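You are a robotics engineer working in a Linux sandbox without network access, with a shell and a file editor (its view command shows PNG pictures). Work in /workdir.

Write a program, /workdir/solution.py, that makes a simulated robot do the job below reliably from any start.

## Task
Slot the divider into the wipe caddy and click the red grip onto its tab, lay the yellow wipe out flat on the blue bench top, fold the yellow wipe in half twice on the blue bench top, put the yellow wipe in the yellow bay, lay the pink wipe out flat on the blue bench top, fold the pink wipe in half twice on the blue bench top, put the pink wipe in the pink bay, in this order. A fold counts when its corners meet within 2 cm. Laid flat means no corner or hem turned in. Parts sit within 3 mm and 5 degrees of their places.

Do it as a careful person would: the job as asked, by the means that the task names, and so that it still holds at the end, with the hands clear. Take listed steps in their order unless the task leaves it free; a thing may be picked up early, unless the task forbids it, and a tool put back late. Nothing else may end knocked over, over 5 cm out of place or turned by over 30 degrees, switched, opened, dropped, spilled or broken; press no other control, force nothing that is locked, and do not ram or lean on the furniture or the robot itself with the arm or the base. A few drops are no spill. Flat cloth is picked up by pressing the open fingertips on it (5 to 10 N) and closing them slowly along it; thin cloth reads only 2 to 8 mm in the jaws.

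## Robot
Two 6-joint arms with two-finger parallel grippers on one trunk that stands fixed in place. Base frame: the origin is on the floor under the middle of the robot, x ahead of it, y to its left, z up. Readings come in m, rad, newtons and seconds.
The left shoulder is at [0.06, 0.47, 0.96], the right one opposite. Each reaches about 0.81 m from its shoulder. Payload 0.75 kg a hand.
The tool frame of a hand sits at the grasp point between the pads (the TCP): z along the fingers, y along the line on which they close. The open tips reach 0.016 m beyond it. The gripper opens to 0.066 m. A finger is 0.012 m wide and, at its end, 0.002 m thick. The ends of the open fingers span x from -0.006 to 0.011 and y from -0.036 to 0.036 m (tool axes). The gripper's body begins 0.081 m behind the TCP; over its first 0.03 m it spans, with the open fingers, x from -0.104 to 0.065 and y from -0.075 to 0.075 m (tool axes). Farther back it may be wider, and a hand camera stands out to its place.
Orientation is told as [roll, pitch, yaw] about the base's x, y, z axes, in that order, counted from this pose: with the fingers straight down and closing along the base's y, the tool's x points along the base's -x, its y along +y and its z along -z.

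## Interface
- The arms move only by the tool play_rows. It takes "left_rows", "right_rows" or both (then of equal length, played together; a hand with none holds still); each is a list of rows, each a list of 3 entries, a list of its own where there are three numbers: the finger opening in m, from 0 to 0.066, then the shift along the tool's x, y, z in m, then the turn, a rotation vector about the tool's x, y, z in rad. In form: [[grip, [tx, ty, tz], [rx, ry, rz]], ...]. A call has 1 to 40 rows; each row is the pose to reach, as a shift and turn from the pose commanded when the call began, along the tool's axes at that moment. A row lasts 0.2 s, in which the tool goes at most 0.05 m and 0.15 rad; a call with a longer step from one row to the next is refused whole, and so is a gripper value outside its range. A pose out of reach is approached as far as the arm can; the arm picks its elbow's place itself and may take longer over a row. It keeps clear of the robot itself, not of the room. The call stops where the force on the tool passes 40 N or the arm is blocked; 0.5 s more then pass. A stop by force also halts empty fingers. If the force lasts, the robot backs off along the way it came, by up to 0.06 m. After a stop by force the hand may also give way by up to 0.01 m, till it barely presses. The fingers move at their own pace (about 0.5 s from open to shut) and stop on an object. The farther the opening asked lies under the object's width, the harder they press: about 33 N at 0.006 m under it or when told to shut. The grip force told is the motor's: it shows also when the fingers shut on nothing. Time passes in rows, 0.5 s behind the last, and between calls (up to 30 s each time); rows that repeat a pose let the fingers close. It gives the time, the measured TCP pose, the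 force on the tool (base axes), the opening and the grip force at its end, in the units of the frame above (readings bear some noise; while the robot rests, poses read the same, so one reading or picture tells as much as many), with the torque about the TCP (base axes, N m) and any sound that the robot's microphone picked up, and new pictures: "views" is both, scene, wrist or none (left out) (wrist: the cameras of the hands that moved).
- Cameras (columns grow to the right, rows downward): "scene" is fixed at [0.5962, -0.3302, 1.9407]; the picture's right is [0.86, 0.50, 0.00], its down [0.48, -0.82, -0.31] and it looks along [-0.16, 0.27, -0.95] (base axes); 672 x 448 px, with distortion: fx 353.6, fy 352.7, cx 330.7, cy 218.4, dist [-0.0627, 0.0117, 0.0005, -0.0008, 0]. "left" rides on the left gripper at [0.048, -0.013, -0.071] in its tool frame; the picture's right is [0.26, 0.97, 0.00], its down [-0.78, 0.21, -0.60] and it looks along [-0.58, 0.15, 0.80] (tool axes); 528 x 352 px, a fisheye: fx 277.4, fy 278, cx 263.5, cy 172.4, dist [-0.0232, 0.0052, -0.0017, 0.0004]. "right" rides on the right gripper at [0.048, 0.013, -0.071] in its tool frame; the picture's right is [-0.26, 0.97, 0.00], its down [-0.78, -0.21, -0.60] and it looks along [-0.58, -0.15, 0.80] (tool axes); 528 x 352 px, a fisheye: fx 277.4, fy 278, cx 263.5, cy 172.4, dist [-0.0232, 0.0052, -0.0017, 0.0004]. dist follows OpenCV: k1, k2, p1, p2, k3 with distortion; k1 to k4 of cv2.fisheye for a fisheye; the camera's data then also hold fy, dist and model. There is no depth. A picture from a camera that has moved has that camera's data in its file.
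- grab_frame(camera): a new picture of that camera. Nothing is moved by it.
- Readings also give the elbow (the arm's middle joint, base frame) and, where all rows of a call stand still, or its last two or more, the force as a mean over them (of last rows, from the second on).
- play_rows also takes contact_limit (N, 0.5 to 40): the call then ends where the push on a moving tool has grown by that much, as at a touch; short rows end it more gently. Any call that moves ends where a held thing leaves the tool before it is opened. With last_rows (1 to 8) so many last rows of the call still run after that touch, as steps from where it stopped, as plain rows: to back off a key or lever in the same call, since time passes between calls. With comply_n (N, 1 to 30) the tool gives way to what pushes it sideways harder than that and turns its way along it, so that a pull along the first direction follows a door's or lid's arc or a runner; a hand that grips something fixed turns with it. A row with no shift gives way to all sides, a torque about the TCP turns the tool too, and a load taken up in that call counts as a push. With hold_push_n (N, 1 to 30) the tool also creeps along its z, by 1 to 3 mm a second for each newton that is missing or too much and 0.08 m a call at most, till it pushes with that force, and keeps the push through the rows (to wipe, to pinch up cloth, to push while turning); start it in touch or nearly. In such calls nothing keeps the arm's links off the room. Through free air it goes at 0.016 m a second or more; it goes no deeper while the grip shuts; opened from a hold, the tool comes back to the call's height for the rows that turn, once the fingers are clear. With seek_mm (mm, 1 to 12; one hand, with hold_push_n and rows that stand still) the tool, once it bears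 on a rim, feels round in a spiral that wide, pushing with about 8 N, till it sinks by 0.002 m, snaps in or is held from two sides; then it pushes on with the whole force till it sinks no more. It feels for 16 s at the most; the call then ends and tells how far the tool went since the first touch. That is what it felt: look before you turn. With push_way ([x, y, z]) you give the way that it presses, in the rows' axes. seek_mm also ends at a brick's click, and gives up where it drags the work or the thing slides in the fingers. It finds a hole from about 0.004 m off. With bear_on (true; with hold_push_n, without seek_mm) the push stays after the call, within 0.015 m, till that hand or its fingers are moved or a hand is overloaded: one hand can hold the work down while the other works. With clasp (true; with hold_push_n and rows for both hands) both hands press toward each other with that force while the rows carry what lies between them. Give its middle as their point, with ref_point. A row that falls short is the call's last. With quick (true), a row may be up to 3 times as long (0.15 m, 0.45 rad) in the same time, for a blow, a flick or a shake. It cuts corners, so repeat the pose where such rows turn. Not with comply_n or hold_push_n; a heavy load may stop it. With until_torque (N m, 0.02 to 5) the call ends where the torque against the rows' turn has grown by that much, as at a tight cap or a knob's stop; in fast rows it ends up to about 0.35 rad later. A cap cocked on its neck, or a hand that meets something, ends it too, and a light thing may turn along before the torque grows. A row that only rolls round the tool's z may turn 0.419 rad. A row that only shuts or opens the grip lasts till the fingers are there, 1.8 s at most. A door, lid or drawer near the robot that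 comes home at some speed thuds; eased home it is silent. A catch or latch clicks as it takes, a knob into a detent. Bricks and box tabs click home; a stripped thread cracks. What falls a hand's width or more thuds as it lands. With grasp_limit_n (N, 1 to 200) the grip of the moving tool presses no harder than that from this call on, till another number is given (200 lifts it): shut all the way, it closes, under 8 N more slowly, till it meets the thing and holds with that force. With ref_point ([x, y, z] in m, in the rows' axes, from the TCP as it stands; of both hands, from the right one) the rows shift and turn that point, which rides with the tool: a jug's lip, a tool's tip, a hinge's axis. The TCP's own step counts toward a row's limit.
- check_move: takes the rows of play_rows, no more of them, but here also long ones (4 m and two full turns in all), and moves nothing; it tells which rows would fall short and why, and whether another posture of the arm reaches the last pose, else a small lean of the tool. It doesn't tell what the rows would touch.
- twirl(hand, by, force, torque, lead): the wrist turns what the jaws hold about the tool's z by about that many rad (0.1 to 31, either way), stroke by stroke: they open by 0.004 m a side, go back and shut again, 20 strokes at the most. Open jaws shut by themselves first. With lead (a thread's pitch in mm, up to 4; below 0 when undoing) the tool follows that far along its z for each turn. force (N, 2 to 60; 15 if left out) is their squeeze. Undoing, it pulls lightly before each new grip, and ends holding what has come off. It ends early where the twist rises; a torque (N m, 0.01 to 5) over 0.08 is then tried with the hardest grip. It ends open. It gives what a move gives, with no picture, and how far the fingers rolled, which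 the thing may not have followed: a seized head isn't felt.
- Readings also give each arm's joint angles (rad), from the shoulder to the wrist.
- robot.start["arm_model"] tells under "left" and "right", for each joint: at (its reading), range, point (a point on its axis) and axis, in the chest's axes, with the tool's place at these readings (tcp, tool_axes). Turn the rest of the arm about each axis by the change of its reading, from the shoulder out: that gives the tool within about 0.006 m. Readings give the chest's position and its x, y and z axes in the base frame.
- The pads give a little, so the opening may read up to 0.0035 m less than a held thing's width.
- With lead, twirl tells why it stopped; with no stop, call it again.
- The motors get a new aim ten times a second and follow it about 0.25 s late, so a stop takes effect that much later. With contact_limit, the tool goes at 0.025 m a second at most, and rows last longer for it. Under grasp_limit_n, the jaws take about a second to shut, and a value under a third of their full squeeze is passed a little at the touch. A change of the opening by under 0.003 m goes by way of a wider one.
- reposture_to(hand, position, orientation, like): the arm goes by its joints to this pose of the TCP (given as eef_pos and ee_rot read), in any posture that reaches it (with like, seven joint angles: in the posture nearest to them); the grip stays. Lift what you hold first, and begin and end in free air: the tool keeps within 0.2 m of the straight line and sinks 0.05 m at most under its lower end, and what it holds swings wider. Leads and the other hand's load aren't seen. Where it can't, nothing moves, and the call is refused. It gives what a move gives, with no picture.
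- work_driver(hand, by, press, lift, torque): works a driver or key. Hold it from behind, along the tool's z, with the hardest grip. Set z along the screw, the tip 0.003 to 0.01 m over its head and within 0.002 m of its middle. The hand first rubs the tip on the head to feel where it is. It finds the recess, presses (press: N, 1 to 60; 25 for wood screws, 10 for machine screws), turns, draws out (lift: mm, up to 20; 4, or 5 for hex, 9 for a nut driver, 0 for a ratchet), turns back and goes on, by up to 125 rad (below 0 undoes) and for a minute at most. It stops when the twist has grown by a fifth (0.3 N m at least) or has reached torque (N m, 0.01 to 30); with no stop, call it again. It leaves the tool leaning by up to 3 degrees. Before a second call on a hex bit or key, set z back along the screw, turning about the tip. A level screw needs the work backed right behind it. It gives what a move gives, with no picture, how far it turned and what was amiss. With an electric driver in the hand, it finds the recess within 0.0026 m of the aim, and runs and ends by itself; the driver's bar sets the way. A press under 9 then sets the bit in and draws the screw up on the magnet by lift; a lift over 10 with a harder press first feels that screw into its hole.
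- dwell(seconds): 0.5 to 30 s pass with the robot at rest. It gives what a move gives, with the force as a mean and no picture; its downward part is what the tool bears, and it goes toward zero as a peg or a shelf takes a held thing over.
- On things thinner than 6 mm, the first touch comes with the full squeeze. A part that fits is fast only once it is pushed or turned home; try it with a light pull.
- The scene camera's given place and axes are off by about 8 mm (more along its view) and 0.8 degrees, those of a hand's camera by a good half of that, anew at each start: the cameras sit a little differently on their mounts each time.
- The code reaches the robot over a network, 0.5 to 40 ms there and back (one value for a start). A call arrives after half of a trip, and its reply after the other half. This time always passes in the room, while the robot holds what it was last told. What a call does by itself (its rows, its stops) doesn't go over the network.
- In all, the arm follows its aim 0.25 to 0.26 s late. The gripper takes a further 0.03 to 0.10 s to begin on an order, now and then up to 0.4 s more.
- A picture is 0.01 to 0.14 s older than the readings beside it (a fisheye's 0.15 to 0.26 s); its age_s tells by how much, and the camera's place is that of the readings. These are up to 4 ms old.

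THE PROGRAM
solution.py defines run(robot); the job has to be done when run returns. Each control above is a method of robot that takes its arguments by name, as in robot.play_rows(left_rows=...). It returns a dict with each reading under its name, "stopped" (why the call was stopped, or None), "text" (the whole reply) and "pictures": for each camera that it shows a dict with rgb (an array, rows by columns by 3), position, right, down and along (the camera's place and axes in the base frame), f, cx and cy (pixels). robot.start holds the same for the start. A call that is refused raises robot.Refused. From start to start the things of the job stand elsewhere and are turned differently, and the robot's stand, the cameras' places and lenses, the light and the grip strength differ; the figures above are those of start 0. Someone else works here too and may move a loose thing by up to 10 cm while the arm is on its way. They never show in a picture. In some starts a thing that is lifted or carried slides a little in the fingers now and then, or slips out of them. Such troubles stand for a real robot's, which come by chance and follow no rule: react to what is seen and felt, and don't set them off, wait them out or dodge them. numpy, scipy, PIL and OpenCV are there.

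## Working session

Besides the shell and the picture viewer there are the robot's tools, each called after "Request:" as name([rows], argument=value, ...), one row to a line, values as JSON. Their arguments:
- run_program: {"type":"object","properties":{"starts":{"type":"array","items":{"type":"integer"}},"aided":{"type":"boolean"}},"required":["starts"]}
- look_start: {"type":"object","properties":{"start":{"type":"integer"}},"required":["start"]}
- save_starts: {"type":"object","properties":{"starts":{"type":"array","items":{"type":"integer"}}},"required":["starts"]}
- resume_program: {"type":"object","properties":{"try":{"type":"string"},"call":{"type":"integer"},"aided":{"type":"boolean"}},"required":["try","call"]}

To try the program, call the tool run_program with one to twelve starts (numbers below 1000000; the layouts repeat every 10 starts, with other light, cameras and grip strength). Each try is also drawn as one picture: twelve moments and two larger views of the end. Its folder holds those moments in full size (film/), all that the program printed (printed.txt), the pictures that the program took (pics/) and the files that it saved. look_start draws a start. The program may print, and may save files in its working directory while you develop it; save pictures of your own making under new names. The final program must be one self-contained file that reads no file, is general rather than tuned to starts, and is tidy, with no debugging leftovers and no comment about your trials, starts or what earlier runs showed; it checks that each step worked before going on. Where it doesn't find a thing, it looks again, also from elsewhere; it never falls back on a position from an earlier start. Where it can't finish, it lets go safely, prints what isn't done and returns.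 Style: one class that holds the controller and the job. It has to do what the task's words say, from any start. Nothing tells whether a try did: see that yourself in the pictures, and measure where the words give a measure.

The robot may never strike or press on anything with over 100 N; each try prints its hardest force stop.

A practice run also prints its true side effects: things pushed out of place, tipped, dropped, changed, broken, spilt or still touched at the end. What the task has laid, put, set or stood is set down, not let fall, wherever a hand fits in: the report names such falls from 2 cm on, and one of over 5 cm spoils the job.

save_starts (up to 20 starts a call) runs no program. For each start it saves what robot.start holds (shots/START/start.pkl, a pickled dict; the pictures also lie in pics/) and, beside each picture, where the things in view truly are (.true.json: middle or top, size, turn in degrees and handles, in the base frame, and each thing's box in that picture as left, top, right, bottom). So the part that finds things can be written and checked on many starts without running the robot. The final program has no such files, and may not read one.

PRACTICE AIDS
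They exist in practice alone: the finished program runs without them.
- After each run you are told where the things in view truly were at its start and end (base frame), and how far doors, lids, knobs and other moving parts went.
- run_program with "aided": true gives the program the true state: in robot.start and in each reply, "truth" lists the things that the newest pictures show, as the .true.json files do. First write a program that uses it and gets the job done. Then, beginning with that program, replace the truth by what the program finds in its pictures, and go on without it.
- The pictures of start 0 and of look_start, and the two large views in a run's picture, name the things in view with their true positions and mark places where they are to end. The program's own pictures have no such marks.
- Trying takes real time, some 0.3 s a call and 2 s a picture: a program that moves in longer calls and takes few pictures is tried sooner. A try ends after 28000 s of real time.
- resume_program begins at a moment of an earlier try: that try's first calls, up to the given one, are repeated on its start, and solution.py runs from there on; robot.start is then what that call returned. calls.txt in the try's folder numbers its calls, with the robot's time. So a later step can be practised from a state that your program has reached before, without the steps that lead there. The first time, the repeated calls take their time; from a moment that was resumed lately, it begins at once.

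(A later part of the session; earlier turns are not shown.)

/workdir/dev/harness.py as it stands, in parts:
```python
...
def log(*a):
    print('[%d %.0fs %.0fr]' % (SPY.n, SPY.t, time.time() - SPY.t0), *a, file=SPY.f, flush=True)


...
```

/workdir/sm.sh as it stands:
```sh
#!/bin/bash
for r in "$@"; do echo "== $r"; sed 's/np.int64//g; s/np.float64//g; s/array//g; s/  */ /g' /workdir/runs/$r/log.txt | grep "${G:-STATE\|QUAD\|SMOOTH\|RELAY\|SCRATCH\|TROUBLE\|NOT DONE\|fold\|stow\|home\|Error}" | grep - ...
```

```bash
cd /workdir && G='STATE\|SMOOTH\|RELAY\|SCRATCH\|TROUBLE\|NOT DONE\|STEP\|FORCED\|Error\|CHECK .*True\|done \|stopped' W=170 ./sm.sh 112_start18 112_start19
```

```text
== 112_start18

[25 55s] CHECKPOINT done calibrating the arms
[47 89s] CHECKPOINT done slotting in the divider
[70 127s] CHECKPOINT done clicking on the red grip
[85 149s] CHECKPOINT done making room on the bench
[86 149s] yellow [[373,626,5],[381,519,5],[481,391,3],[325,536,5]] open 0.27 top 53 sides [102,107,162,213]
[86 149s] SCRATCH
[147 270s] yellow [[572,292,7],[298,274,10],[297,19,18],[558,4,3]] open 0.95 top 18 sides [288,275,255,262]
[156 288s] yellow [[575,316,6],[300,295,10],[298,37,17],[563,27,3]] open 0.96 top 17 sides [289,276,258,266]
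[172 310s] RELAY
[179 329s] yellow [[578,291,6],[303,286,10],[271,17,14],[562,6,3]] open 0.97 top 14 sides [285,275,271,291]
[179 329s] SMOOTH
[191 351s] yellow [[576,292,6],[293,284,15],[274,5,11],[562,6,4]] open 0.97 top 15 sides [286,283,280,288]
[191 351s] CHECK lies_flat True
[191 351s] STEP yellow fold_over
[220 389s] yellow [[512,306,5],[499,293,3],[512,14,1],[506,15,1]] open 0.5 top 16 sides [291,18,279,6]
[220 389s] CHECK lies_halved True
[220 389s] STEP yellow fold_again
[230 415s] yellow [[599,29,4],[584,41,3],[310,5,1],[311,11,1]] open 0.5 top 16 sides [289,19,276,6]
[230 415s] STEP yellow fold_again
[266 462s] yellow [[530,38,3],[514,50,3],[526,39,19],[515,51,10]] open 0.26 top 24 sides [21,20,23,19] xy 20 3d 23
[266 462s] CHECK lies_quartered True
[266 462s] STEP yellow stow
[274 481s] yellow [[365,-11,4],[369,8,2],[363,-7,19],[368,7,10]] open 0.27 top 24 sides [19,20,23,17] xy 19 3d 23
[274 481s] STEP yellow stow
[291 522s] yellow [[484,-215,21],[471,-198,14],[480,-207,34],[468,-194,23]] open 0.26 top 36 sides [26,23,24,21] xy 26 3d 26
[297 535s] yellow [[490,-216,12],[473,-199,8],[486,-206,23],[471,-192,14]] open 0.26 top 29 sides [31,24,21,22] xy 31 3d 31
[297 535s] CHECK lies_in_bay True
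[297 535s] CHECKPOINT done folding and stowing the yellow wipe
[298 535s] pink [[652,631,1],[576,561,6],[556,461,5],[668,536,5]] open 0.24 top 58 sides [96,103,102,135]
[298 535s] SCRATCH
[389 784s] TROUBLE the fingers have met something
[397 806s] pink [[424,258,1],[312,272,31],[330,224,27],[442,230,1]] open 0.23 top 52 sides [33,117,51,115]
[397 806s] SCRATCH
[455 921s] STOP stopped in row 26 (right hand): the held thing left the tool; the commanded pose is now the measured one
[455 921s] TROUBLE the move was stopped
[462 940s] pink [[293,285,2],[312,6,1],[594,4,1],[568,292,15]] open 0.98 top 15 sides [275,280,282,290]
[462 940s] SMOOTH
[474 962s] pink [[286,273,3],[312,-14,1],[596,4,1],[564,292,15]] open 0.98 top 15 sides [279,288,285,290]
[474 962s] CHECK lies_flat True
[474 962s] STEP pink fold_over
[503 998s] pink [[481,286,8],[527,3,13],[535,-1,1],[479,287,7]] open 0.51 top 15 sides [2,287,15,293]
[503 998s] CHECK lies_halved True
[503 998s] STEP pink fold_again
[513 1026s] pink [[598,25,10],[314,15,13],[311,8,1],[600,28,8]] open 0.5 top 13 sides [4,284,14,290]
[513 1026s] STEP pink fold_again
[542 1062s] pink [[532,27,7],[528,44,7],[513,35,22],[534,28,6]] open 0.26 top 22 sides [2,17,23,27] xy 22 3d 27
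[542 1062s] CHECK lies_quartered True
[542 1062s] STEP pink stow
[550 1081s] pink [[359,-9,7],[373,2,7],[359,12,23],[362,-10,6]] open 0.27 top 23 sides [3,18,23,28] xy 22 3d 28
[550 1081s] STEP pink stow
[567 1120s] pink [[542,-80,14],[659,-219,5],[690,-124,32],[544,-82,11]] open 0.23 top 73 sides [4,182,104,153]
[568 1120s] pink [[542,-80,14],[659,-219,5],[690,-124,32],[544,-82,11]] open 0.23 top 73 sides [4,182,104,153]
[568 1120s] FORCED
[568 1120s] CHECKPOINT done folding and stowing the pink wipe
[582 1137s] CHECKPOINT done putting the trays back

== 112_start19

[25 57s] CHECKPOINT done calibrating the arms
[47 91s] CHECKPOINT done slotting in the divider
[70 131s] CHECKPOINT done clicking on the red grip
[111 199s] CHECKPOINT done making room on the bench
[112 199s] yellow [[318,520,5],[332,418,5],[422,281,1],[253,417,2]] open 0.29 top 54 sides [122,103,164,217]
[112 199s] SCRATCH
[201 368s] yellow [[582,196,1],[299,179,11],[302,-90,21],[579,-92,2]] open 0.95 top 21 sides [288,284,269,278]
[201 368s] SMOOTH
[213 389s] yellow [[582,196,1],[298,179,11],[297,-99,18],[580,-92,2]] open 0.96 top 18 sides [288,285,278,284]
[227 410s] RELAY
[234 429s] yellow [[278,178,15],[555,209,1],[575,-84,10],[294,-81,9]] open 0.98 top 15 sides [260,279,294,281]
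[234 429s] SMOOTH
[246 450s] yellow [[272,185,14],[555,209,1],[575,-84,10],[288,-94,11]] open 0.99 top 14 sides [279,284,294,287]
[246 450s] CHECK lies_flat True
[246 450s] STEP yellow fold_over
[275 487s] yellow [[479,196,2],[481,194,1],[510,-97,7],[510,-85,4]] open 0.51 top 10 sides [283,3,293,12]
[275 487s] CHECK lies_halved True
[275 487s] STEP yellow fold_again
[285 513s] yellow [[595,-60,2],[593,-62,1],[302,-81,7],[314,-79,4]] open 0.51 top 10 sides [282,3,292,13]
[285 513s] STEP yellow fold_again
[314 549s] yellow [[347,-526,1],[324,-508,32],[267,-557,292],[180,-496,40]] open 0.15 top 299 sides [174,43,271,273]
[314 549s] SCRATCH
[327 569s] STOP stopped in row 19 (right hand): the arm was blocked (arm near the robot's body); the commanded pose is now the measured one
[330 571s] TROUBLE the fingers have met something
[337 580s] yellow [[352,-531,3],[296,-522,9],[325,-482,13],[235,-533,-64]] open 0.22 top 39 sides [135,57,50,129]
[337 580s] SCRATCH
[375 654s] TROUBLE the fingers have met something
[382 664s] yellow [[360,-526,12],[305,-521,10],[325,-488,11],[236,-529,-61]] open 0.23 top 36 sides [144,55,39,122]
[382 664s] SCRATCH
[387 669s] TROUBLE the fingers have met something
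[394 676s] yellow [[360,-526,12],[305,-521,10],[325,-488,11],[236,-529,-61]] open 0.23 top 36 sides [144,55,39,122]
[394 676s] SCRATCH
[438 764s] TROUBLE the wipe does not hang out
[445 770s] yellow [[373,-544,2],[314,-522,9],[323,-454,15],[232,-532,-66]] open 0.24 top 40 sides [157,63,69,145]
[445 770s] SCRATCH
[452 780s] STOP stopped in row 6 (right hand): the held thing left the tool; the commanded pose is now the measured one
[490 860s] TROUBLE the wipe does not hang out
[497 866s] yellow [[379,-531,16],[321,-529,15],[303,-423,19],[221,-536,-69]] open 0.25 top 42 sides [179,58,108,165]
[497 866s] SCRATCH
[541 940s] TROUBLE the wipe does not hang out
[548 946s] yellow [[387,-555,7],[330,-534,7],[288,-415,17],[218,-543,-70]] open 0.24 top 48 sides [186,61,127,170]
[548 946s] SCRATCH
[592 1033s] TROUBLE the wipe does not hang out
[599 1039s] yellow [[389,-527,10],[336,-516,18],[299,-416,19],[217,-542,-69]] open 0.25 top 42 sides [190,55,107,174]
[599 1039s] SCRATCH
[612 1068s] STOP stopped in row 10 (right hand): the arm was blocked (arm near the robot's body); the commanded pose is now the measured one
[615 1070s] TROUBLE the fingers have met something
[622 1077s] yellow [[374,-533,4],[339,-526,6],[296,-413,20],[208,-550,-67]] open 0.25 top 45 sides [181,36,122,185]
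[622 1077s] SCRATCH
[666 1156s] TROUBLE the wipe does not hang out
[673 1162s] yellow [[389,-583,1],[354,-546,5],[296,-422,26],[203,-555,-54]] open 0.28 top 48 sides [196,51,138,181]
[673 1162s] SCRATCH
[717 1262s] TROUBLE the wipe does not hang out
[724 1268s] yellow [[367,-615,-1],[361,-573,11],[328,-434,19],[201,-561,-54]] open 0.3 top 42 sides [182,44,143,194]
[724 1268s] SCRATCH
[747 1326s] TROUBLE the yellow wipe was not found
[754 1333s] yellow [[295,-616,-733],[194,-585,-739],[282,-731,-739],[174,-679,-719]] open 0.32 top -707 sides [137,106,170,122]
[754 1333s] SCRATCH
[755 1333s] TROUBLE the yellow wipe was not found
[762 1339s] yellow [[295,-616,-733],[194,-585,-739],[282,-731,-739],[174,-679,-719]] open 0.32 top -707 sides [137,106,170,122]
[762 1339s] SCRATCH
[763 1339s] TROUBLE the yellow wipe was not found
[770 1345s] yellow [[295,-616,-733],[194,-585,-739],[282,-731,-739],[174,-679,-719]] open 0.32 top -707 sides [137,106,170,122]
[770 1345s] SCRATCH
[771 1345s] TROUBLE the yellow wipe was not found
[778 1351s] yellow [[295,-616,-733],[194,-585,-739],[282,-731,-739],[174,-679,-719]] open 0.32 top -707 sides [137,106,170,122]
[778 1351s] SCRATCH
[779 1351s] TROUBLE the yellow wipe was not found
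[786 1358s] yellow [[295,-616,-733],[194,-585,-739],[282,-731,-739],[174,-679,-719]] open 0.32 top -707 sides [137,106,170,122]
[786 1358s] SCRATCH
[787 1358s] TROUBLE the yellow wipe was not found
[794 1364s] yellow [[295,-616,-733],[194,-585,-739],[282,-731,-739],[174,-679,-719]] open 0.32 top -707 sides [137,106,170,122]
[794 1364s] SCRATCH
[795 1364s] TROUBLE the yellow wipe was not found
[802 1370s] yellow [[295,-616,-733],[194,-585,-739],[282,-731,-739],[174,-679,-719]] open 0.32 top -707 sides [137,106,170,122]
[802 1370s] SCRATCH
[803 1370s] TROUBLE the yellow wipe was not found
[810 1376s] yellow [[295,-616,-733],[194,-585,-739],[282,-731,-739],[174,-679,-719]] open 0.32 top -707 sides [137,106,170,122]
[810 1376s] SCRATCH
[811 1376s] TROUBLE the yellow wipe was not found
[818 1382s] yellow [[295,-616,-733],[194,-585,-739],[282,-731,-739],[174,-679,-719]] open 0.32 top -707 sides [137,106,170,122]
[818 1382s] SCRATCH
[819 1382s] TROUBLE the yellow wipe was not found
[826 1389s] yellow [[295,-616,-733],[194,-585,-739],[282,-731,-739],[174,-679,-719]] open 0.32 top -707 sides [137,106,170,122]
[826 1389s] SCRATCH
[827 1389s] TROUBLE the yellow wipe was not found
[834 1395s] yellow [[295,-616,-733],[194,-585,-739],[282,-731,-739],[174,-679,-719]] open 0.32 top -707 sides [137,106,170,122]
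[834 1395s] SCRATCH
[835 1395s] TROUBLE the yellow wipe was not found
[842 1401s] yellow [[295,-616,-733],[194,-585,-739],[282,-731,-739],[174,-679,-719]] open 0.32 top -707 sides [137,106,170,122]
[842 1401s] NOT DONE folding and stowing the yellow wipe cap
[888 1468s] CHECKPOINT done putting the trays back
```

```bash
cd /workdir && cat > /tmp/seg.py <<'E'
import sys,re
name=sys.argv[1]
for run in sys.argv[2:]:
    on=False; buf=[]
    for l in open('/workdir/runs/%s/log.txt'%run):
        l=re.sub(r'np\.(int|float)64|array','',l.rstrip()); l=re.sub(r'  +',' ',l).replace(', ',',')
        l=re.sub(r'^\[(\d+) \d+s \d+r\]',r'[\1]',l)
        if 'STEP' in l:
            if on and any(' at [' in b or 'held' in b for b in buf): print('==',run); print('\n'.join(buf))
            on=name in l; buf=[]
        if on and not re.search('CHECKPOINT|STEP|CHECK ',l): buf.append(l[:200])
    if on and buf: print('==',run); print('\n'.join(buf))
E
python3 /tmp/seg.py fold_over 112_start10 112_start14 | sed 's/corner /c /; s/truth //' | awk '/^\[[0-9]*\] c /{printf "%s | ", $0; next}{print}'
```

```text
== 112_start10
[185] c 5 8 (1,[1,-3,2]) | [186] c 5 1 (0,[10,4,15]) | [187] down {'left': ([-0.4,-0.8,0.2],(0.12)),'right': ([-0.7,-1.6,1.7],(0.12))}
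[190] pinched [0.0019,0.0015]
[193] c -14 26 (2,[-1,0,7]) | [193] c 0 -31 (3,[4,1,3]) | [193] at [[7,-22,10],[12,256,12],[204,286,-125],[209,-8,-129]] [[-5,-262,10],[0,16,12],[192,46,-125],[197,-248,-129]] 0.0015 0.0019
[196] c 6 4 (2,[6,-1,9]) | [196] c -12 -3 (3,[3,1,3]) | [196] at [[7,-23,12],[0,253,13],[103,269,-77],[82,-24,-83]] [[7,-261,12],[0,15,13],[103,31,-77],[82,-262,-83]] 0.0015 0.0019
[199] c 14 None (2,[7,3,8]) | [199] c 0 None (3,[2,4,3]) | [199] at [[2,-24,11],[16,254,13],[73,266,-38],[36,-27,-43]] [[-13,-262,11],[1,16,13],[58,28,-38],[21,-265,-43]] 0.0015 0.0019
[199] lower left 0.13925
[199] lower right 0.14450000000000002
[202] c 8 None (2,[9,4,6]) | [202] c 0 None (3,[1,5,1]) | [202] at [[5,-23,11],[22,254,12],[63,268,-16],[16,-25,-21]] [[-16,-261,11],[1,16,12],[42,30,-16],[-5,-263,-21]] 0.0015 0.0019
[210] STATE yellow [[481,-69,1],[534,213,7],[521,226,3],[474,-66,2]] open 0.51 top 18 sides [8,287,19,296] xy 298 3d 298
[210] QUAD ([[335,-46],[475,-72],[532,221],[389,246]],'sides',[142,298,145,298],'gaps',[6,5,13,4],'bends',[1,3,1,3])
== 112_start10
[383] c 4 5 (3,[8,-7,10]) | [384] c 5 4 (0,[0,-2,12]) | [385] down {'left': ([-1.2,1.0,0.2],(0.12)),'right': ([-0.1,-2.1,1.7],(0.12))}
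[388] pinched [0.0019,0.0015]
[391] c 6 8 (2,[4,0,3]) | [391] c -1 -5 (1,[2,1,1]) | [391] at [[3,-35,9],[206,-22,-131],[213,268,-129],[1,223,12]] [[5,-263,9],[208,-250,-131],[215,40,-129],[3,-5,12]] 0.0015 0.0019
[394] c 8 2 (2,[6,-2,2]) | [394] c -4 -1 (1,[1,0,1]) | [394] at [[5,-31,13],[88,-29,-85],[110,261,-84],[4,228,15]] [[1,-265,13],[84,-263,-85],[106,27,-84],[0,-6,15]] 0.0015 0.0019
[397] c 4 None (2,[5,-2,2]) | [397] c 1 None (1,[1,0,1]) | [397] at [[9,-30,12],[35,-30,-45],[60,260,-44],[11,229,14]] [[-4,-266,12],[22,-266,-45],[47,24,-44],[-2,-7,14]] 0.0015 0.0019
[397] lower left 0.124
[397] lower right 0.14250000000000002
[400] c -1 None (2,[6,-2,2]) | [400] c 1 None (1,[0,0,1]) | [400] at [[13,-29,10],[18,-30,-21],[43,260,-20],[-1,228,16]] [[13,-265,10],[18,-266,-21],[43,24,-20],[-1,-8,16]] 0.0015 0.0019
[408] STATE pink [[492,-88,2],[483,-85,1],[507,206,2],[505,177,3]] open 0.47 top 30 sides [265,10,292,29] xy 294 3d 294
[408] QUAD ([[339,-81],[486,-87],[505,204],[379,209]],'sides',[147,291,127,293],'gaps',[11,2,5,11],'bends',[2,2,1,7])
== 112_start10
[615] c 3 8 (0,[1,-4,1]) | [616] c 5 4 (3,[8,7,1]) | [617] down {'left': ([0.1,-0.1,0.3],(0.12)),'right': ([0.2,-1.7,1.7],(0.12))}
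[620] pinched [0.0015,0.0021]
[623] c -4 -9 (1,[5,-2,1]) | [623] c -7 0 (2,[2,-3,1]) | [623] at [[6,271,15],[208,261,-131],[200,-34,-131],[4,-21,7]] [[3,28,15],[205,18,-131],[197,-277,-131],[1,-264,7]] 0.0021 0.0015
[626] c 2 1 (1,[3,-2,1]) | [626] c 1 1 (2,[2,-2,1]) | [626] at [[7,265,15],[101,262,-85],[94,-33,-85],[6,-23,9]] [[2,28,15],[96,25,-85],[89,-270,-85],[1,-260,9]] 0.0021 0.0015
[629] c 1 None (1,[2,-2,1]) | [629] c 3 None (2,[3,-2,1]) | [629] at [[7,266,14],[45,264,-45],[42,-31,-45],[5,-22,8]] [[2,28,14],[40,26,-45],[37,-269,-45],[0,-260,8]] 0.0021 0.0015
[629] lower left 0.14125000000000001
[629] lower right 0.14250000000000002
[632] c 1 14 (1,[2,-16,1]) | [632] c 6 None (2,[4,-2,1]) | [632] at [[6,266,13],[25,264,-21],[29,-31,-21],[5,-23,9]] [[5,28,13],[24,26,-21],[28,-269,-21],[4,-261,9]] 0.0021 0.0015
[640] STATE pink [[484,190,5],[488,189,1],[493,-107,1],[484,-95,18]] open 0.5 top 18 sides [285,6,296,23] xy 297 3d 297
[640] QUAD ([[349,-109],[492,-105],[486,187],[342,184]],'sides',[143,292,145,293],'gaps',[7,6,3,2],'bends',[1,3,1,3])
== 112_start14
[241] c 4 4 (0,[7,-7,15]) | [242] c 3 1 (3,[7,7,10]) | [243] down {'left': ([1.5,0.8,0.2],(0.12)),'right': ([0.2,-1.1,0.0],(0.12))}
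[246] pinched [0.0018,0.0018]
[249] c -11 -7 (1,[-7,-14,1]) | [249] c -8 3 (2,[1,3,1]) | [249] at [[-6,237,21],[179,249,-131],[199,-25,-131],[4,-7,23]] [[1,2,21],[186,14,-131],[206,-260,-131],[11,-242,23]] 0.0018 0.0018
[252] c -1 0 (1,[-9,-14,1]) | [252] c 4 2 (2,[4,4,1]) | [252] at [[-9,236,23],[70,252,-85],[99,-23,-85],[1,-7,23]] [[0,2,23],[79,18,-85],[108,-257,-85],[10,-241,23]] 0.0018 0.0018
[255] c 1 None (1,[-10,-15,1]) | [255] c 4 None (2,[4,3,1]) | [255] at [[-13,239,22],[12,252,-45],[45,-23,-45],[1,-4,22]] [[1,3,22],[26,16,-45],[59,-259,-45],[15,-240,22]] 0.0018 0.0018
[255] lower left 0.14200000000000002
[255] lower right 0.1365
[258] c 1 7 (1,[-9,-22,1]) | [258] c 2 None (2,[5,3,1]) | [258] at [[-10,238,22],[-1,251,-21],[33,-24,-21],[1,-5,22]] [[0,2,22],[9,15,-21],[43,-260,-21],[11,-241,22]] 0.0018 0.0018
[266] STATE yellow [[483,160,1],[463,144,1],[498,-133,1],[499,-124,1]] open 0.51 top 14 sides [284,26,279,9] xy 293 3d 293
[266] QUAD ([[352,-146],[493,-136],[477,154],[331,147]],'sides',[141,290,146,294],'gaps',[2,3,1,4],'bends',[1,3,1,2])
== 112_start14
[466] c 5 5 (2,[3,2,6]) | [467] c 5 -1 (3,[10,13,17]) | [468] down {'left': ([-0.1,1.4,0.1],(0.12)),'right': ([0.2,-1.1,0.3],(0.12))}
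[471] pinched [0.0018,0.0018]
[474] c 4 -4 (1,[-9,-12,1]) | [474] c -8 0 (0,[1,3,1]) | [474] at [[197,-29,-131],[204,246,-131],[8,250,22],[4,-8,20]] [[193,-264,-131],[200,11,-131],[4,15,22],[0,-243,20]] 0.0018 0.0018
[477] c 0 1 (1,[-10,-13,1]) | [477] c -1 0 (0,[1,3,1]) | [477] at [[89,-31,-85],[96,244,-85],[20,250,19],[0,-8,20]] [[75,-264,-85],[82,11,-85],[6,17,19],[-14,-241,20]] 0.0018 0.0018
[480] c 0 None (1,[-10,-12,1]) | [480] c 0 None (0,[1,3,1]) | [480] at [[35,-27,-45],[42,249,-45],[19,252,16],[0,-7,19]] [[21,-262,-45],[28,14,-45],[5,17,16],[-14,-242,19]] 0.0018 0.0018
[480] lower left 0.1385
[480] lower right 0.14200000000000002
[483] c 1 16 (1,[-10,-28,1]) | [483] c 0 1 (0,[1,4,1]) | [483] at [[19,-26,-21],[27,250,-21],[16,251,18],[2,-6,19]] [[8,-261,-21],[16,15,-21],[5,16,18],[-9,-241,19]] 0.0018 0.0018
[491] STATE pink [[476,-145,1],[483,133,1],[491,150,2],[487,-140,1]] open 0.52 top 15 sides [12,278,19,290] xy 295 3d 295
[491] QUAD ([[332,-142],[477,-149],[493,147],[351,150]],'sides',[145,296,143,293],'gaps',[5,5,8,2],'bends',[1,2,1,3])
```

```bash
cd /workdir && python3 /tmp/seg.py fold_over 112_start18 112_start19 | sed 's/corner /c /; s/truth //' | awk '/^\[[0-9]*\] c /{printf "%s | ", $0; next}{print}'; grep -n "def rel" -A8 dev/*.py | head -14
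```

```text
== 112_start18
[195] c 5 6 (1,[15,-15,15]) | [196] c 3 2 (2,[7,3,11]) | [197] down {'left': ([1.5,-0.0,0.6],(0.12)),'right': ([-0.6,-1.9,0.8],(0.12))}
[200] pinched [0.0017,0.0017]
[203] c -5 15 (0,[5,-4,6]) | [203] c -2 -20 (3,[4,3,3]) | [203] at [[214,271,-126],[15,244,14],[8,-26,7],[206,-16,-129]] [[206,33,-126],[7,6,14],[0,-264,7],[198,-254,-129]] 0.0017 0.0017
[206] c 9 3 (0,[6,-4,6]) | [206] c -5 -3 (3,[3,2,3]) | [206] at [[112,261,-80],[12,242,12],[10,-27,10],[88,-26,-83]] [[107,24,-80],[7,5,12],[5,-264,10],[83,-263,-83]] 0.0017 0.0017
[209] c 6 None (0,[6,-4,6]) | [209] c 0 None (3,[2,2,4]) | [209] at [[67,258,-40],[23,241,13],[7,-29,6],[36,-29,-42]] [[50,21,-40],[6,4,13],[-10,-266,6],[19,-266,-42]] 0.0017 0.0017
[209] lower left 0.137
[209] lower right 0.14175000000000001
[212] c 6 None (0,[7,-6,6]) | [212] c -1 None (3,[1,1,2]) | [212] at [[58,257,-16],[24,241,13],[-8,-29,4],[18,-29,-20]] [[41,20,-16],[7,4,13],[-25,-266,4],[1,-266,-20]] 0.0017 0.0017
[220] STATE yellow [[512,306,5],[499,293,3],[512,14,1],[506,15,1]] open 0.5 top 16 sides [291,18,279,6] xy 292 3d 292
[220] QUAD ([[360,8],[504,16],[506,304],[365,308]],'sides',[145,288,142,300],'gaps',[10,1,5,5],'bends',[1,3,1,4])
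== 112_start18
[478] c 4 4 (0,[7,-2,3]) | [479] c 4 4 (1,[7,8,1]) | [480] down {'left': ([-0.5,-0.6,0.5],(0.12)),'right': ([-1.5,-1.1,0.8],(0.12))}
[483] pinched [0.0017,0.0017]
[486] c -2 -4 (3,[-12,-6,15]) | [486] c -9 0 (2,[3,1,1]) | [486] at [[-19,269,14],[3,-14,17],[201,-12,-131],[167,276,-117]] [[2,30,14],[24,-253,17],[222,-251,-131],[188,37,-117]] 0.0017 0.0017
[489] c -3 0 (3,[-10,-6,15]) | [489] c 1 0 (2,[2,0,1]) | [489] at [[-14,267,16],[0,-15,21],[96,-22,-85],[61,266,-71]] [[1,29,16],[15,-253,21],[111,-260,-85],[76,28,-71]] 0.0017 0.0017
[492] c -2 None (3,[-7,-6,15]) | [492] c 1 None (2,[2,1,1]) | [492] at [[-16,267,15],[0,-16,20],[41,-24,-45],[6,263,-31]] [[3,29,15],[19,-254,20],[60,-262,-45],[25,25,-31]] 0.0017 0.0017
[492] lower left 0.1365
[492] lower right 0.135
[495] c 0 None (3,[-7,-6,15]) | [495] c 2 None (2,[3,2,1]) | [495] at [[-16,266,16],[-2,-18,18],[33,-24,-21],[-5,262,-7]] [[4,29,16],[18,-255,18],[53,-261,-21],[15,25,-7]] 0.0017 0.0017
[503] STATE pink [[481,286,8],[527,3,13],[535,-1,1],[479,287,7]] open 0.51 top 15 sides [2,287,15,293] xy 293 3d 293
[503] QUAD ([[393,-32],[530,0],[475,284],[333,259]],'sides',[141,290,144,297],'gaps',[6,4,5,6],'bends',[1,2,1,2])
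== 112_start19
[250] c 5 8 (0,[5,-11,14]) | [251] c 4 2 (3,[5,5,11]) | [252] down {'left': ([-0.9,-0.4,0.0],(0.12)),'right': ([0.5,-2.9,1.2],(0.12))}
[255] pinched [0.0016,0.0016]
[258] c 0 -12 (1,[-1,-4,1]) | [258] c -4 2 (2,[-4,-6,10]) | [258] at [[-3,261,17],[189,261,-131],[198,-28,-122],[0,-9,25]] [[10,24,17],[202,24,-131],[211,-265,-122],[13,-246,25]] 0.0016 0.0016
[261] c -3 0 (1,[1,-4,1]) | [261] c 2 2 (2,[-2,-5,10]) | [261] at [[2,254,17],[78,258,-85],[91,-31,-76],[0,-8,25]] [[11,24,17],[87,28,-85],[100,-261,-76],[9,-238,25]] 0.0016 0.0016
[264] c 0 None (1,[0,-4,1]) | [264] c 5 None (2,[-1,-6,10]) | [264] at [[-6,255,16],[21,258,-45],[41,-32,-36],[1,-8,24]] [[7,24,16],[34,27,-45],[54,-263,-36],[14,-239,24]] 0.0016 0.0016
[264] lower left 0.14
[264] lower right 0.1405
[267] c -1 None (1,[0,-5,1]) | [267] c 5 None (2,[0,-6,10]) | [267] at [[-12,255,17],[1,256,-21],[28,-33,-12],[1,-8,24]] [[6,24,17],[19,25,-21],[46,-264,-12],[19,-239,24]] 0.0016 0.0016
[275] STATE yellow [[479,196,2],[481,194,1],[510,-97,7],[510,-85,4]] open 0.51 top 10 sides [283,3,293,12] xy 295 3d 295
[275] QUAD ([[366,-114],[508,-99],[476,191],[334,177]],'sides',[143,292,143,293],'gaps',[4,4,3,6],'bends',[1,3,1,2])
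dev/cloth.py:158:    def release(self, hand):
dev/cloth.py-159-        tip = self.tip(hand)
dev/cloth.py-160-        if self.holds(hand) and not self.holds(OTHER[hand]) and tip[2] > BENCH_Z + 0.045:
dev/cloth.py-161-            far, near = (self.site + [x, 0.05 * SIDE[hand], 0] for x in (0.23, 0.03))
dev/cloth.py-162-            with suppress(RuntimeError):
dev/cloth.py-163-                self.carry({hand: [np.r_[at(point, z), self.bearing(hand, far)] for point, z in (
dev/cloth.py-164-                    (tip, max(tip[2], BENCH_Z + 0.3)), (far, BENCH_Z + 0.34), (near, BENCH_Z + 0.03))]})
dev/cloth.py-165-        self.set_grip({hand: max(0.03, self.grip[hand])}, rows=2)
dev/cloth.py-166-        self.move(hand, *self.leaning(hand, at(self.tip(hand), max(self.tip(hand)[2] + 0.03, GRIP_TOP + 0.04)), self.target(hand)[1]))
--
dev/dbg.py:8:def rel(job, h, C):
dev/dbg.py-9-    return (1000 * (C - job.tip(h))).round(0).astype(int).tolist()
dev/dbg.py-10-
dev/dbg.py-11-
```

```bash
cd /workdir && python3 /tmp/seg.py fold_again 112_start10 112_start14 | sed 's/corner /c /; s/truth //' | awk '/^\[[0-9]*\] c /{printf "%s | ", $0; next}{print}'
```

```text
== 112_start10
[224] c 4 2 (3,[17,-141,2]) | [225] c 4 4 (0,[8,1,1]) | [226] down {'left': ([2.8,-2.9,2.9],(0.48)),'right': ([0.7,5.2,4.1],(0.32))}
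[229] pinched [0.004,0.0038]
[232] c 9 10 (2,[14,-134,3]) | [232] c 12 -8 (1,[-6,-2,7]) | [232] at [[-1,-12,1],[202,-5,-106],[212,10,-110],[0,-6,2]] [[3,-110,1],[206,-103,-106],[216,-88,-110],[4,-104,2]] 0.0038 0.004
[235] c 1 None (2,[13,-134,3]) | [235] c 1 2 (1,[-8,0,7]) | [235] at [[-3,-8,2],[93,-14,-66],[104,1,-70],[-2,-3,4]] [[4,-110,2],[100,-116,-66],[111,-101,-70],[5,-105,4]] 0.0038 0.004
[238] c 1 None (2,[12,-134,3]) | [238] c 0 0 (1,[-8,0,7]) | [238] at [[-3,-7,4],[57,-14,-39],[68,1,-43],[-2,-1,5]] [[4,-112,4],[64,-119,-39],[75,-104,-43],[5,-106,5]] 0.0038 0.004
[238] lower left 0.15300000000000002
[238] lower right 0.15900000000000003
[241] c 6 None (2,[10,-137,3]) | [241] c 4 None (1,[-8,-2,8]) | [241] at [[-3,-7,3],[33,-18,-14],[44,-3,-19],[-2,-1,5]] [[10,-111,3],[46,-122,-14],[57,-107,-19],[11,-105,5]] 0.004 0.004
[249] STATE yellow [[530,-54,19],[523,-66,3],[535,-48,1],[513,-60,9]] open 0.26 top 30 sides [21,21,22,26] xy 25 3d 26
[249] QUAD ([[382,-49],[531,-67],[534,79],[396,98]],'sides',[150,147,140,147],'gaps',[5,10,2,7],'bends',[1,2,2,1])
== 112_start10
[654] c 3 0 (3,[23,-133,18]) | [655] c 5 2 (2,[3,4,1]) | [656] down {'left': ([2.2,-1.5,3.0],(0.48)),'right': ([2.7,2.6,4.2],(0.32))}
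[659] pinched [0.0032,0.0073]
[662] c 19 20 (0,[7,-142,6]) | [662] c 16 -18 (1,[0,-2,1]) | [662] at [[212,17,-107],[211,13,-112],[-36,18,-38],[9,-5,18]] [[217,-78,-107],[216,-82,-112],[-31,-77,-38],[14,-100,18]] 0.0073 0.0032
[665] c 2 None (0,[5,-143,5]) | [665] c -1 1 (1,[0,-2,1]) | [665] at [[100,-13,-68],[99,-17,-72],[-2,-3,-30],[8,-6,20]] [[105,-112,-68],[104,-116,-72],[3,-102,-30],[13,-105,20]] 0.0073 0.0032
[668] c 3 None (0,[2,-144,5]) | [668] c 0 1 (1,[0,-1,1]) | [668] at [[66,-14,-41],[64,-18,-45],[-7,3,-26],[8,-5,20]] [[68,-115,-41],[66,-119,-45],[-5,-98,-26],[10,-106,20]] 0.0073 0.0032
[668] lower left 0.129
[668] lower right 0.14075000000000001
[671] c 2 None (3,[-48,-133,41]) | [671] c 1 None (1,[-1,-1,1]) | [671] at [[56,-15,-16],[54,-19,-21],[-14,5,-6],[7,-4,19]] [[66,-117,-16],[64,-121,-21],[-4,-97,-6],[17,-106,19]] 0.0073 0.0032
[679] STATE pink [[524,-45,5],[522,-49,1],[477,-30,13],[518,-21,4]] open 0.24 top 39 sides [25,6,50,43] xy 49 3d 50
[679] QUAD ([[388,-37],[518,-49],[546,94],[407,109]],'sides',[130,145,140,147],'gaps',[4,4,14,6],'bends',[1,8,2,2])
== 112_start14
[280] c 2 4 (2,[11,-144,1]) | [281] c 2 3 (2,[3,5,1]) | [282] down {'left': ([-0.4,-4.2,2.8],(0.48)),'right': ([0.9,1.8,2.9],(0.32))}
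[285] pinched [0.0079,0.0022]
[288] c -8 -8 (2,[-2,5,1]) | [289] down {'right': ([0.4,2.8,3.0],(0.32))}
[292] pinched [0.0032]
[295] c 23 -5 (1,[-8,-126,1]) | [295] c 6 18 (0,[-2,2,1]) | [295] at [[201,-25,-112],[185,-6,-112],[-6,-19,-12],[7,-25,11]] [[224,-111,-112],[208,-92,-112],[17,-105,-12],[30,-111,11]] 0.0032 0.0079
[298] c -3 None (1,[-5,-126,1]) | [298] c -2 1 (0,[2,3,1]) | [298] at [[100,-10,-72],[83,9,-72],[-7,-12,-15],[4,-17,11]] [[107,-112,-72],[90,-93,-72],[0,-114,-15],[11,-119,11]] 0.0032 0.0079
[301] c 0 None (1,[-4,-126,1]) | [301] c 0 0 (0,[2,2,1]) | [301] at [[75,-10,-45],[58,9,-45],[-7,-11,-15],[3,-16,11]] [[74,-113,-45],[57,-94,-45],[-8,-114,-15],[2,-119,11]] 0.0032 0.0079
[301] lower left 0.14400000000000002
[301] lower right 0.14350000000000002
[304] c 1 None (1,[-5,-126,1]) | [304] c 0 0 (0,[3,4,1]) | [304] at [[64,-10,-21],[46,7,-21],[-8,-11,-14],[4,-16,11]] [[63,-112,-21],[45,-95,-21],[-9,-113,-14],[3,-118,11]] 0.0032 0.0079
[312] STATE yellow [[535,-91,1],[516,-74,1],[526,-98,14],[529,-98,14]] open 0.27 top 19 sides [16,25,29,3] xy 27 3d 30
[312] QUAD ([[387,-105],[530,-101],[520,51],[374,42]],'sides',[143,153,147,147],'gaps',[3,5,3,6],'bends',[1,1,1,1])
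== 112_start14
[505] c 2 2 (0,[13,-138,1]) | [506] c 2 3 (3,[11,1,1]) | [507] down {'left': ([2.2,-2.1,2.8],(0.48)),'right': ([0.8,3.0,2.9],(0.32))}
[510] pinched [0.004,0.0043]
[513] c 9 7 (1,[-5,-131,1]) | [513] c 13 -12 (2,[0,4,2]) | [513] at [[2,-8,-2],[192,14,-112],[209,7,-111],[2,-17,1]] [[8,-107,-2],[198,-85,-112],[215,-92,-111],[8,-116,1]] 0.0043 0.004
[516] c 1 None (1,[-6,-131,1]) | [516] c 0 0 (2,[0,4,2]) | [516] at [[2,-7,-2],[83,1,-72],[101,-6,-71],[2,-17,1]] [[10,-104,-2],[91,-96,-72],[109,-103,-71],[10,-114,1]] 0.0043 0.004
[519] c 0 None (1,[-6,-131,1]) | [519] c 0 0 (2,[1,4,2]) | [519] at [[1,-7,-3],[48,-2,-45],[66,-9,-44],[1,-16,0]] [[8,-105,-3],[55,-100,-45],[73,-107,-44],[8,-114,0]] 0.0043 0.004
[519] lower left 0.14600000000000002
[519] lower right 0.14850000000000002
[522] c 2 None (1,[-8,-132,1]) | [522] c 1 None (2,[0,4,2]) | [522] at [[1,-7,-3],[31,-5,-21],[49,-11,-20],[0,-16,0]] [[11,-104,-3],[41,-102,-21],[59,-108,-20],[10,-113,0]] 0.0043 0.0043
[530] STATE pink [[515,-72,19],[504,-69,1],[522,-75,2],[514,-77,19]] open 0.26 top 20 sides [5,21,19,19] xy 19 3d 22
[530] QUAD ([[372,-89],[519,-84],[510,62],[363,57]],'sides',[147,146,147,146],'gaps',[3,8,3,5],'bends',[1,0,1,1])
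```

```bash
cd /workdir && python3 /tmp/seg.py fold_again 112_start18 112_start19 | sed 's/corner /c /; s/truth //' | awk '/^\[[0-9]*\] c /{printf "%s | ", $0; next}{print}'; for r in 10 14 18 19; do grep -B3 "CHECK lies_flat" runs/112_start$r/log.txt | grep "STATE\|QUAD" | sed 's/np.int64//g; s/, /,/g; s/^\[\([0-9]*\) .*r\]/\1/; s/ xy .*//; s/QUAD (\[\[.*\]\],//' | paste - - | grep "open 0.9\|open 1" | cut -c1-220; done
```

```text
== 112_start18
[234] c 2 -2 (3,[24,-138,1]) | [235] c 2 3 (2,[4,3,1]) | [236] down {'left': ([2.6,-0.9,3.1],(0.48)),'right': ([1.1,0.9,3.6],(0.32))}
[239] pinched [0.0036,0.0019]
[242] c -5 -8 (3,[5,12,14]) | [243] down {'right': ([0.7,1.9,3.5],(0.32))}
[246] pinched [0.0034]
[249] c 15 13 (1,[4,-134,3]) | [249] c 1 1 (0,[0,1,5]) | [249] at [[197,5,-108],[181,16,-110],[6,-25,-9],[3,1,5]] [[224,-79,-108],[208,-68,-110],[33,-109,-9],[30,-83,5]] 0.0034 0.0036
[252] c -1 None (1,[6,-134,3]) | [252] c -1 0 (0,[2,1,5]) | [252] at [[101,-4,-68],[86,7,-70],[-2,-19,-3],[-6,7,11]] [[115,-105,-68],[100,-94,-70],[12,-120,-3],[8,-94,11]] 0.0034 0.0036
[255] c 0 None (1,[6,-134,3]) | [255] c 1 0 (0,[1,1,5]) | [255] at [[75,-8,-41],[60,3,-43],[-2,-19,-4],[-6,7,11]] [[81,-110,-41],[66,-99,-43],[4,-121,-4],[0,-95,11]] 0.0034 0.0036
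[255] lower left 0.15600000000000003
[255] lower right 0.15725000000000003
[258] c 4 None (3,[-38,-128,28]) | [258] c 0 None (0,[3,-3,5]) | [258] at [[50,-15,-17],[34,-3,-20],[-1,-18,-11],[-7,6,6]] [[57,-117,-17],[41,-105,-20],[6,-120,-11],[0,-96,6]] 0.0034 0.0036
[266] STATE yellow [[530,38,3],[514,50,3],[526,39,19],[515,51,10]] open 0.26 top 24 sides [21,20,23,19] xy 20 3d 23
[266] QUAD ([[379,23],[525,36],[510,179],[369,168]],'sides',[147,144,141,146],'gaps',[6,5,2,3],'bends',[1,1,1,3])
== 112_start18
[517] c 2 6 (1,[25,-138,13]) | [518] c 3 4 (2,[9,2,1]) | [519] down {'left': ([2.2,-2.6,3.0],(0.48)),'right': ([-1.1,2.5,3.5],(0.32))}
[522] pinched [0.0032,0.0067]
[525] c 16 3 (3,[10,-145,9]) | [525] c 14 0 (0,[-3,0,10]) | [525] at [[207,0,-103],[-2,4,12],[-4,-12,-7],[209,3,-104]] [[216,-98,-103],[7,-94,12],[5,-110,-7],[218,-95,-104]] 0.0067 0.0032
[528] c -2 None (3,[12,-145,9]) | [528] c -2 0 (0,[0,0,10]) | [528] at [[98,-11,-63],[-5,7,15],[-8,-8,-4],[100,-8,-64]] [[105,-114,-63],[2,-96,15],[-1,-111,-4],[107,-111,-64]] 0.0067 0.0032
[531] c 0 None (1,[-59,-129,60]) | [531] c 0 0 (0,[0,0,10]) | [531] at [[65,-14,-36],[-4,5,14],[-7,-10,-5],[67,-11,-37]] [[72,-117,-36],[3,-98,14],[0,-113,-5],[74,-114,-37]] 0.0067 0.0032
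[531] lower left 0.15225000000000002
[531] lower right 0.15550000000000003
[534] c 3 None (1,[-41,-129,31]) | [534] c 0 None (3,[1,1,8]) | [534] at [[39,-18,-12],[-9,3,9],[-10,-9,-12],[41,-15,-14]] [[50,-120,-12],[2,-99,9],[1,-111,-12],[52,-117,-14]] 0.0067 0.0032
[542] STATE pink [[532,27,7],[528,44,7],[513,35,22],[534,28,6]] open 0.26 top 22 sides [2,17,23,27] xy 22 3d 27
[542] QUAD ([[384,18],[529,26],[520,171],[375,162]],'sides',[145,145,145,145],'gaps',[5,5,3,5],'bends',[1,2,1,2])
== 112_start19
[289] c 5 6 (3,[22,-143,4]) | [290] c 3 0 (2,[0,3,7]) | [291] down {'left': ([1.8,-2.5,2.1],(0.48)),'right': ([1.0,1.6,3.9],(0.32))}
[294] pinched [0.0076,0.003]
[297] c 22 -6 (0,[1,-143,2]) | [297] c 23 7 (0,[-10,3,2]) | [297] at [[210,-11,-111],[208,-13,-112],[-1,-12,5],[1,-1,11]] [[217,-109,-111],[215,-111,-112],[6,-110,5],[8,-99,11]] 0.003 0.0076
[300] c -1 1 (0,[4,-144,2]) | [300] c -3 0 (0,[-6,3,2]) | [300] at [[92,-8,-71],[90,-10,-72],[-2,-11,7],[0,0,13]] [[100,-109,-71],[98,-111,-72],[6,-112,7],[8,-101,13]] 0.003 0.0076
[303] c 0 None (3,[-56,-132,56]) | [303] c 0 0 (0,[-6,3,2]) | [303] at [[59,-11,-44],[57,-13,-45],[-4,-10,4],[-2,1,10]] [[66,-113,-44],[64,-115,-45],[3,-112,4],[5,-101,10]] 0.003 0.0076
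[303] lower left 0.14600000000000002
[303] lower right 0.14750000000000002
[306] c 0 None (3,[-38,-131,34]) | [306] c 1 None (0,[-4,4,2]) | [306] at [[45,-11,-20],[43,-13,-21],[-3,-10,6],[0,1,12]] [[54,-113,-20],[52,-115,-21],[6,-112,6],[9,-101,12]] 0.003 0.0076
[314] STATE yellow [[347,-526,1],[324,-508,32],[267,-557,292],[180,-496,40]] open 0.15 top 299 sides [174,43,271,273] xy 170 3d 303
[314] QUAD None
169 STATE yellow [[289,-88,14],[279,200,1],[571,193,11],[556,-98,3]] open 0.96 top 15 sides [267,288,292,291]	169 'sides',[285,286,288,292],'gaps',[16,3,3,5],'bends',[2,2,2,8])
181 STATE yellow [[272,-89,15],[278,202,2],[571,194,11],[556,-98,3]] open 0.96 top 15 sides [284,291,293,292]	181 'sides',[286,287,286,290],'gaps',[8,3,4,1],'bends',[2,1,1,2])
367 STATE pink [[281,-85,14],[559,-88,1],[581,203,3],[296,185,9]] open 0.93 top 20 sides [270,278,292,286]	367 'sides',[269,292,293,274],'gaps',[1,8,5,12],'bends',[1,2,1,3])
379 STATE pink [[280,-94,12],[560,-88,1],[576,201,4],[286,187,10]] open 0.94 top 18 sides [281,280,289,290]	379 'sides',[276,287,292,278],'gaps',[0,7,4,6],'bends',[3,3,1,2])
599 STATE pink [[280,200,3],[569,202,1],[569,-94,1],[278,-84,1]] open 0.98 top 11 sides [284,289,296,291]	599 'sides',[291,289,287,292],'gaps',[10,2,5,5],'bends',[2,2,2,2])
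611 STATE pink [[275,195,1],[565,200,1],[571,-96,1],[279,-96,1]] open 0.98 top 9 sides [291,290,296,292]	611 'sides',[293,288,289,290],'gaps',[6,2,5,0],'bends',[3,1,2,1])
175 STATE yellow [[586,143,1],[304,142,11],[295,-130,17],[548,-148,4]] open 0.92 top 20 sides [293,282,272,254]	175 'sides',[262,293,293,269],'gaps',[2,5,8,10],'bends',[1,2,1,5])
185 STATE yellow [[584,144,1],[299,145,12],[279,-127,22],[549,-147,4]] open 0.94 top 27 sides [293,285,273,271]	185 'sides',[267,291,292,276],'gaps',[2,4,6,8],'bends',[1,1,1,3])
215 STATE yellow [[289,146,14],[565,140,1],[580,-138,1],[299,-124,8]] open 0.98 top 14 sides [270,276,278,281]	215 'sides',[288,287,290,290],'gaps',[9,2,11,11],'bends',[1,2,1,1])
237 STATE yellow [[286,152,15],[563,144,1],[581,-133,1],[295,-128,10]] open 0.98 top 15 sides [280,277,278,286]	237 'sides',[285,288,287,289],'gaps',[3,1,10,9],'bends',[2,3,1,1])
440 STATE pink [[573,-153,1],[567,125,1],[290,148,12],[298,-123,11]] open 0.99 top 12 sides [277,278,278,271]	440 'sides',[288,290,289,290],'gaps',[16,6,11,1],'bends',[2,1,2,3])
462 STATE pink [[574,-145,1],[565,133,1],[285,151,6],[288,-131,17]] open 0.99 top 17 sides [287,278,281,282]	462 'sides',[286,293,287,290],'gaps',[7,7,10,1],'bends',[2,2,1,3])
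147 STATE yellow [[572,292,7],[298,274,10],[297,19,18],[558,4,3]] open 0.95 top 18 sides [288,275,255,262]	147 'sides',[285,284,290,289],'gaps',[22,4,4,16],'bends',[12,3,4,5])
179 STATE yellow [[578,291,6],[303,286,10],[271,17,14],[562,6,3]] open 0.97 top 14 sides [285,275,271,291]	179 'sides',[288,284,286,292],'gaps',[7,5,2,11],'bends',[2,3,3,3])
191 STATE yellow [[576,292,6],[293,284,15],[274,5,11],[562,6,4]] open 0.97 top 15 sides [286,283,280,288]	191 'sides',[286,285,288,289],'gaps',[3,5,4,5],'bends',[3,2,2,3])
462 STATE pink [[293,285,2],[312,6,1],[594,4,1],[568,292,15]] open 0.98 top 15 sides [275,280,282,290]	462 'sides',[283,283,292,289],'gaps',[10,3,11,7],'bends',[3,6,2,2])
474 STATE pink [[286,273,3],[312,-14,1],[596,4,1],[564,292,15]] open 0.98 top 15 sides [279,288,285,290]	474 'sides',[283,283,292,290],'gaps',[6,2,12,4],'bends',[4,6,2,3])
201 STATE yellow [[582,196,1],[299,179,11],[302,-90,21],[579,-92,2]] open 0.95 top 21 sides [288,284,269,278]	201 'sides',[283,286,289,280],'gaps',[12,4,7,7],'bends',[9,1,1,3])
213 STATE yellow [[582,196,1],[298,179,11],[297,-99,18],[580,-92,2]] open 0.96 top 18 sides [288,285,278,284]	213 'sides',[282,285,290,284],'gaps',[7,4,7,7],'bends',[9,1,1,2])
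234 STATE yellow [[278,178,15],[555,209,1],[575,-84,10],[294,-81,9]] open 0.98 top 15 sides [260,279,294,281]	234 'sides',[292,291,280,282],'gaps',[12,4,5,9],'bends',[1,2,2,1])
246 STATE yellow [[272,185,14],[555,209,1],[575,-84,10],[288,-94,11]] open 0.99 top 14 sides [279,284,294,287]	246 'sides',[289,290,283,286],'gaps',[3,4,4,6],'bends',[1,2,2,1])
```

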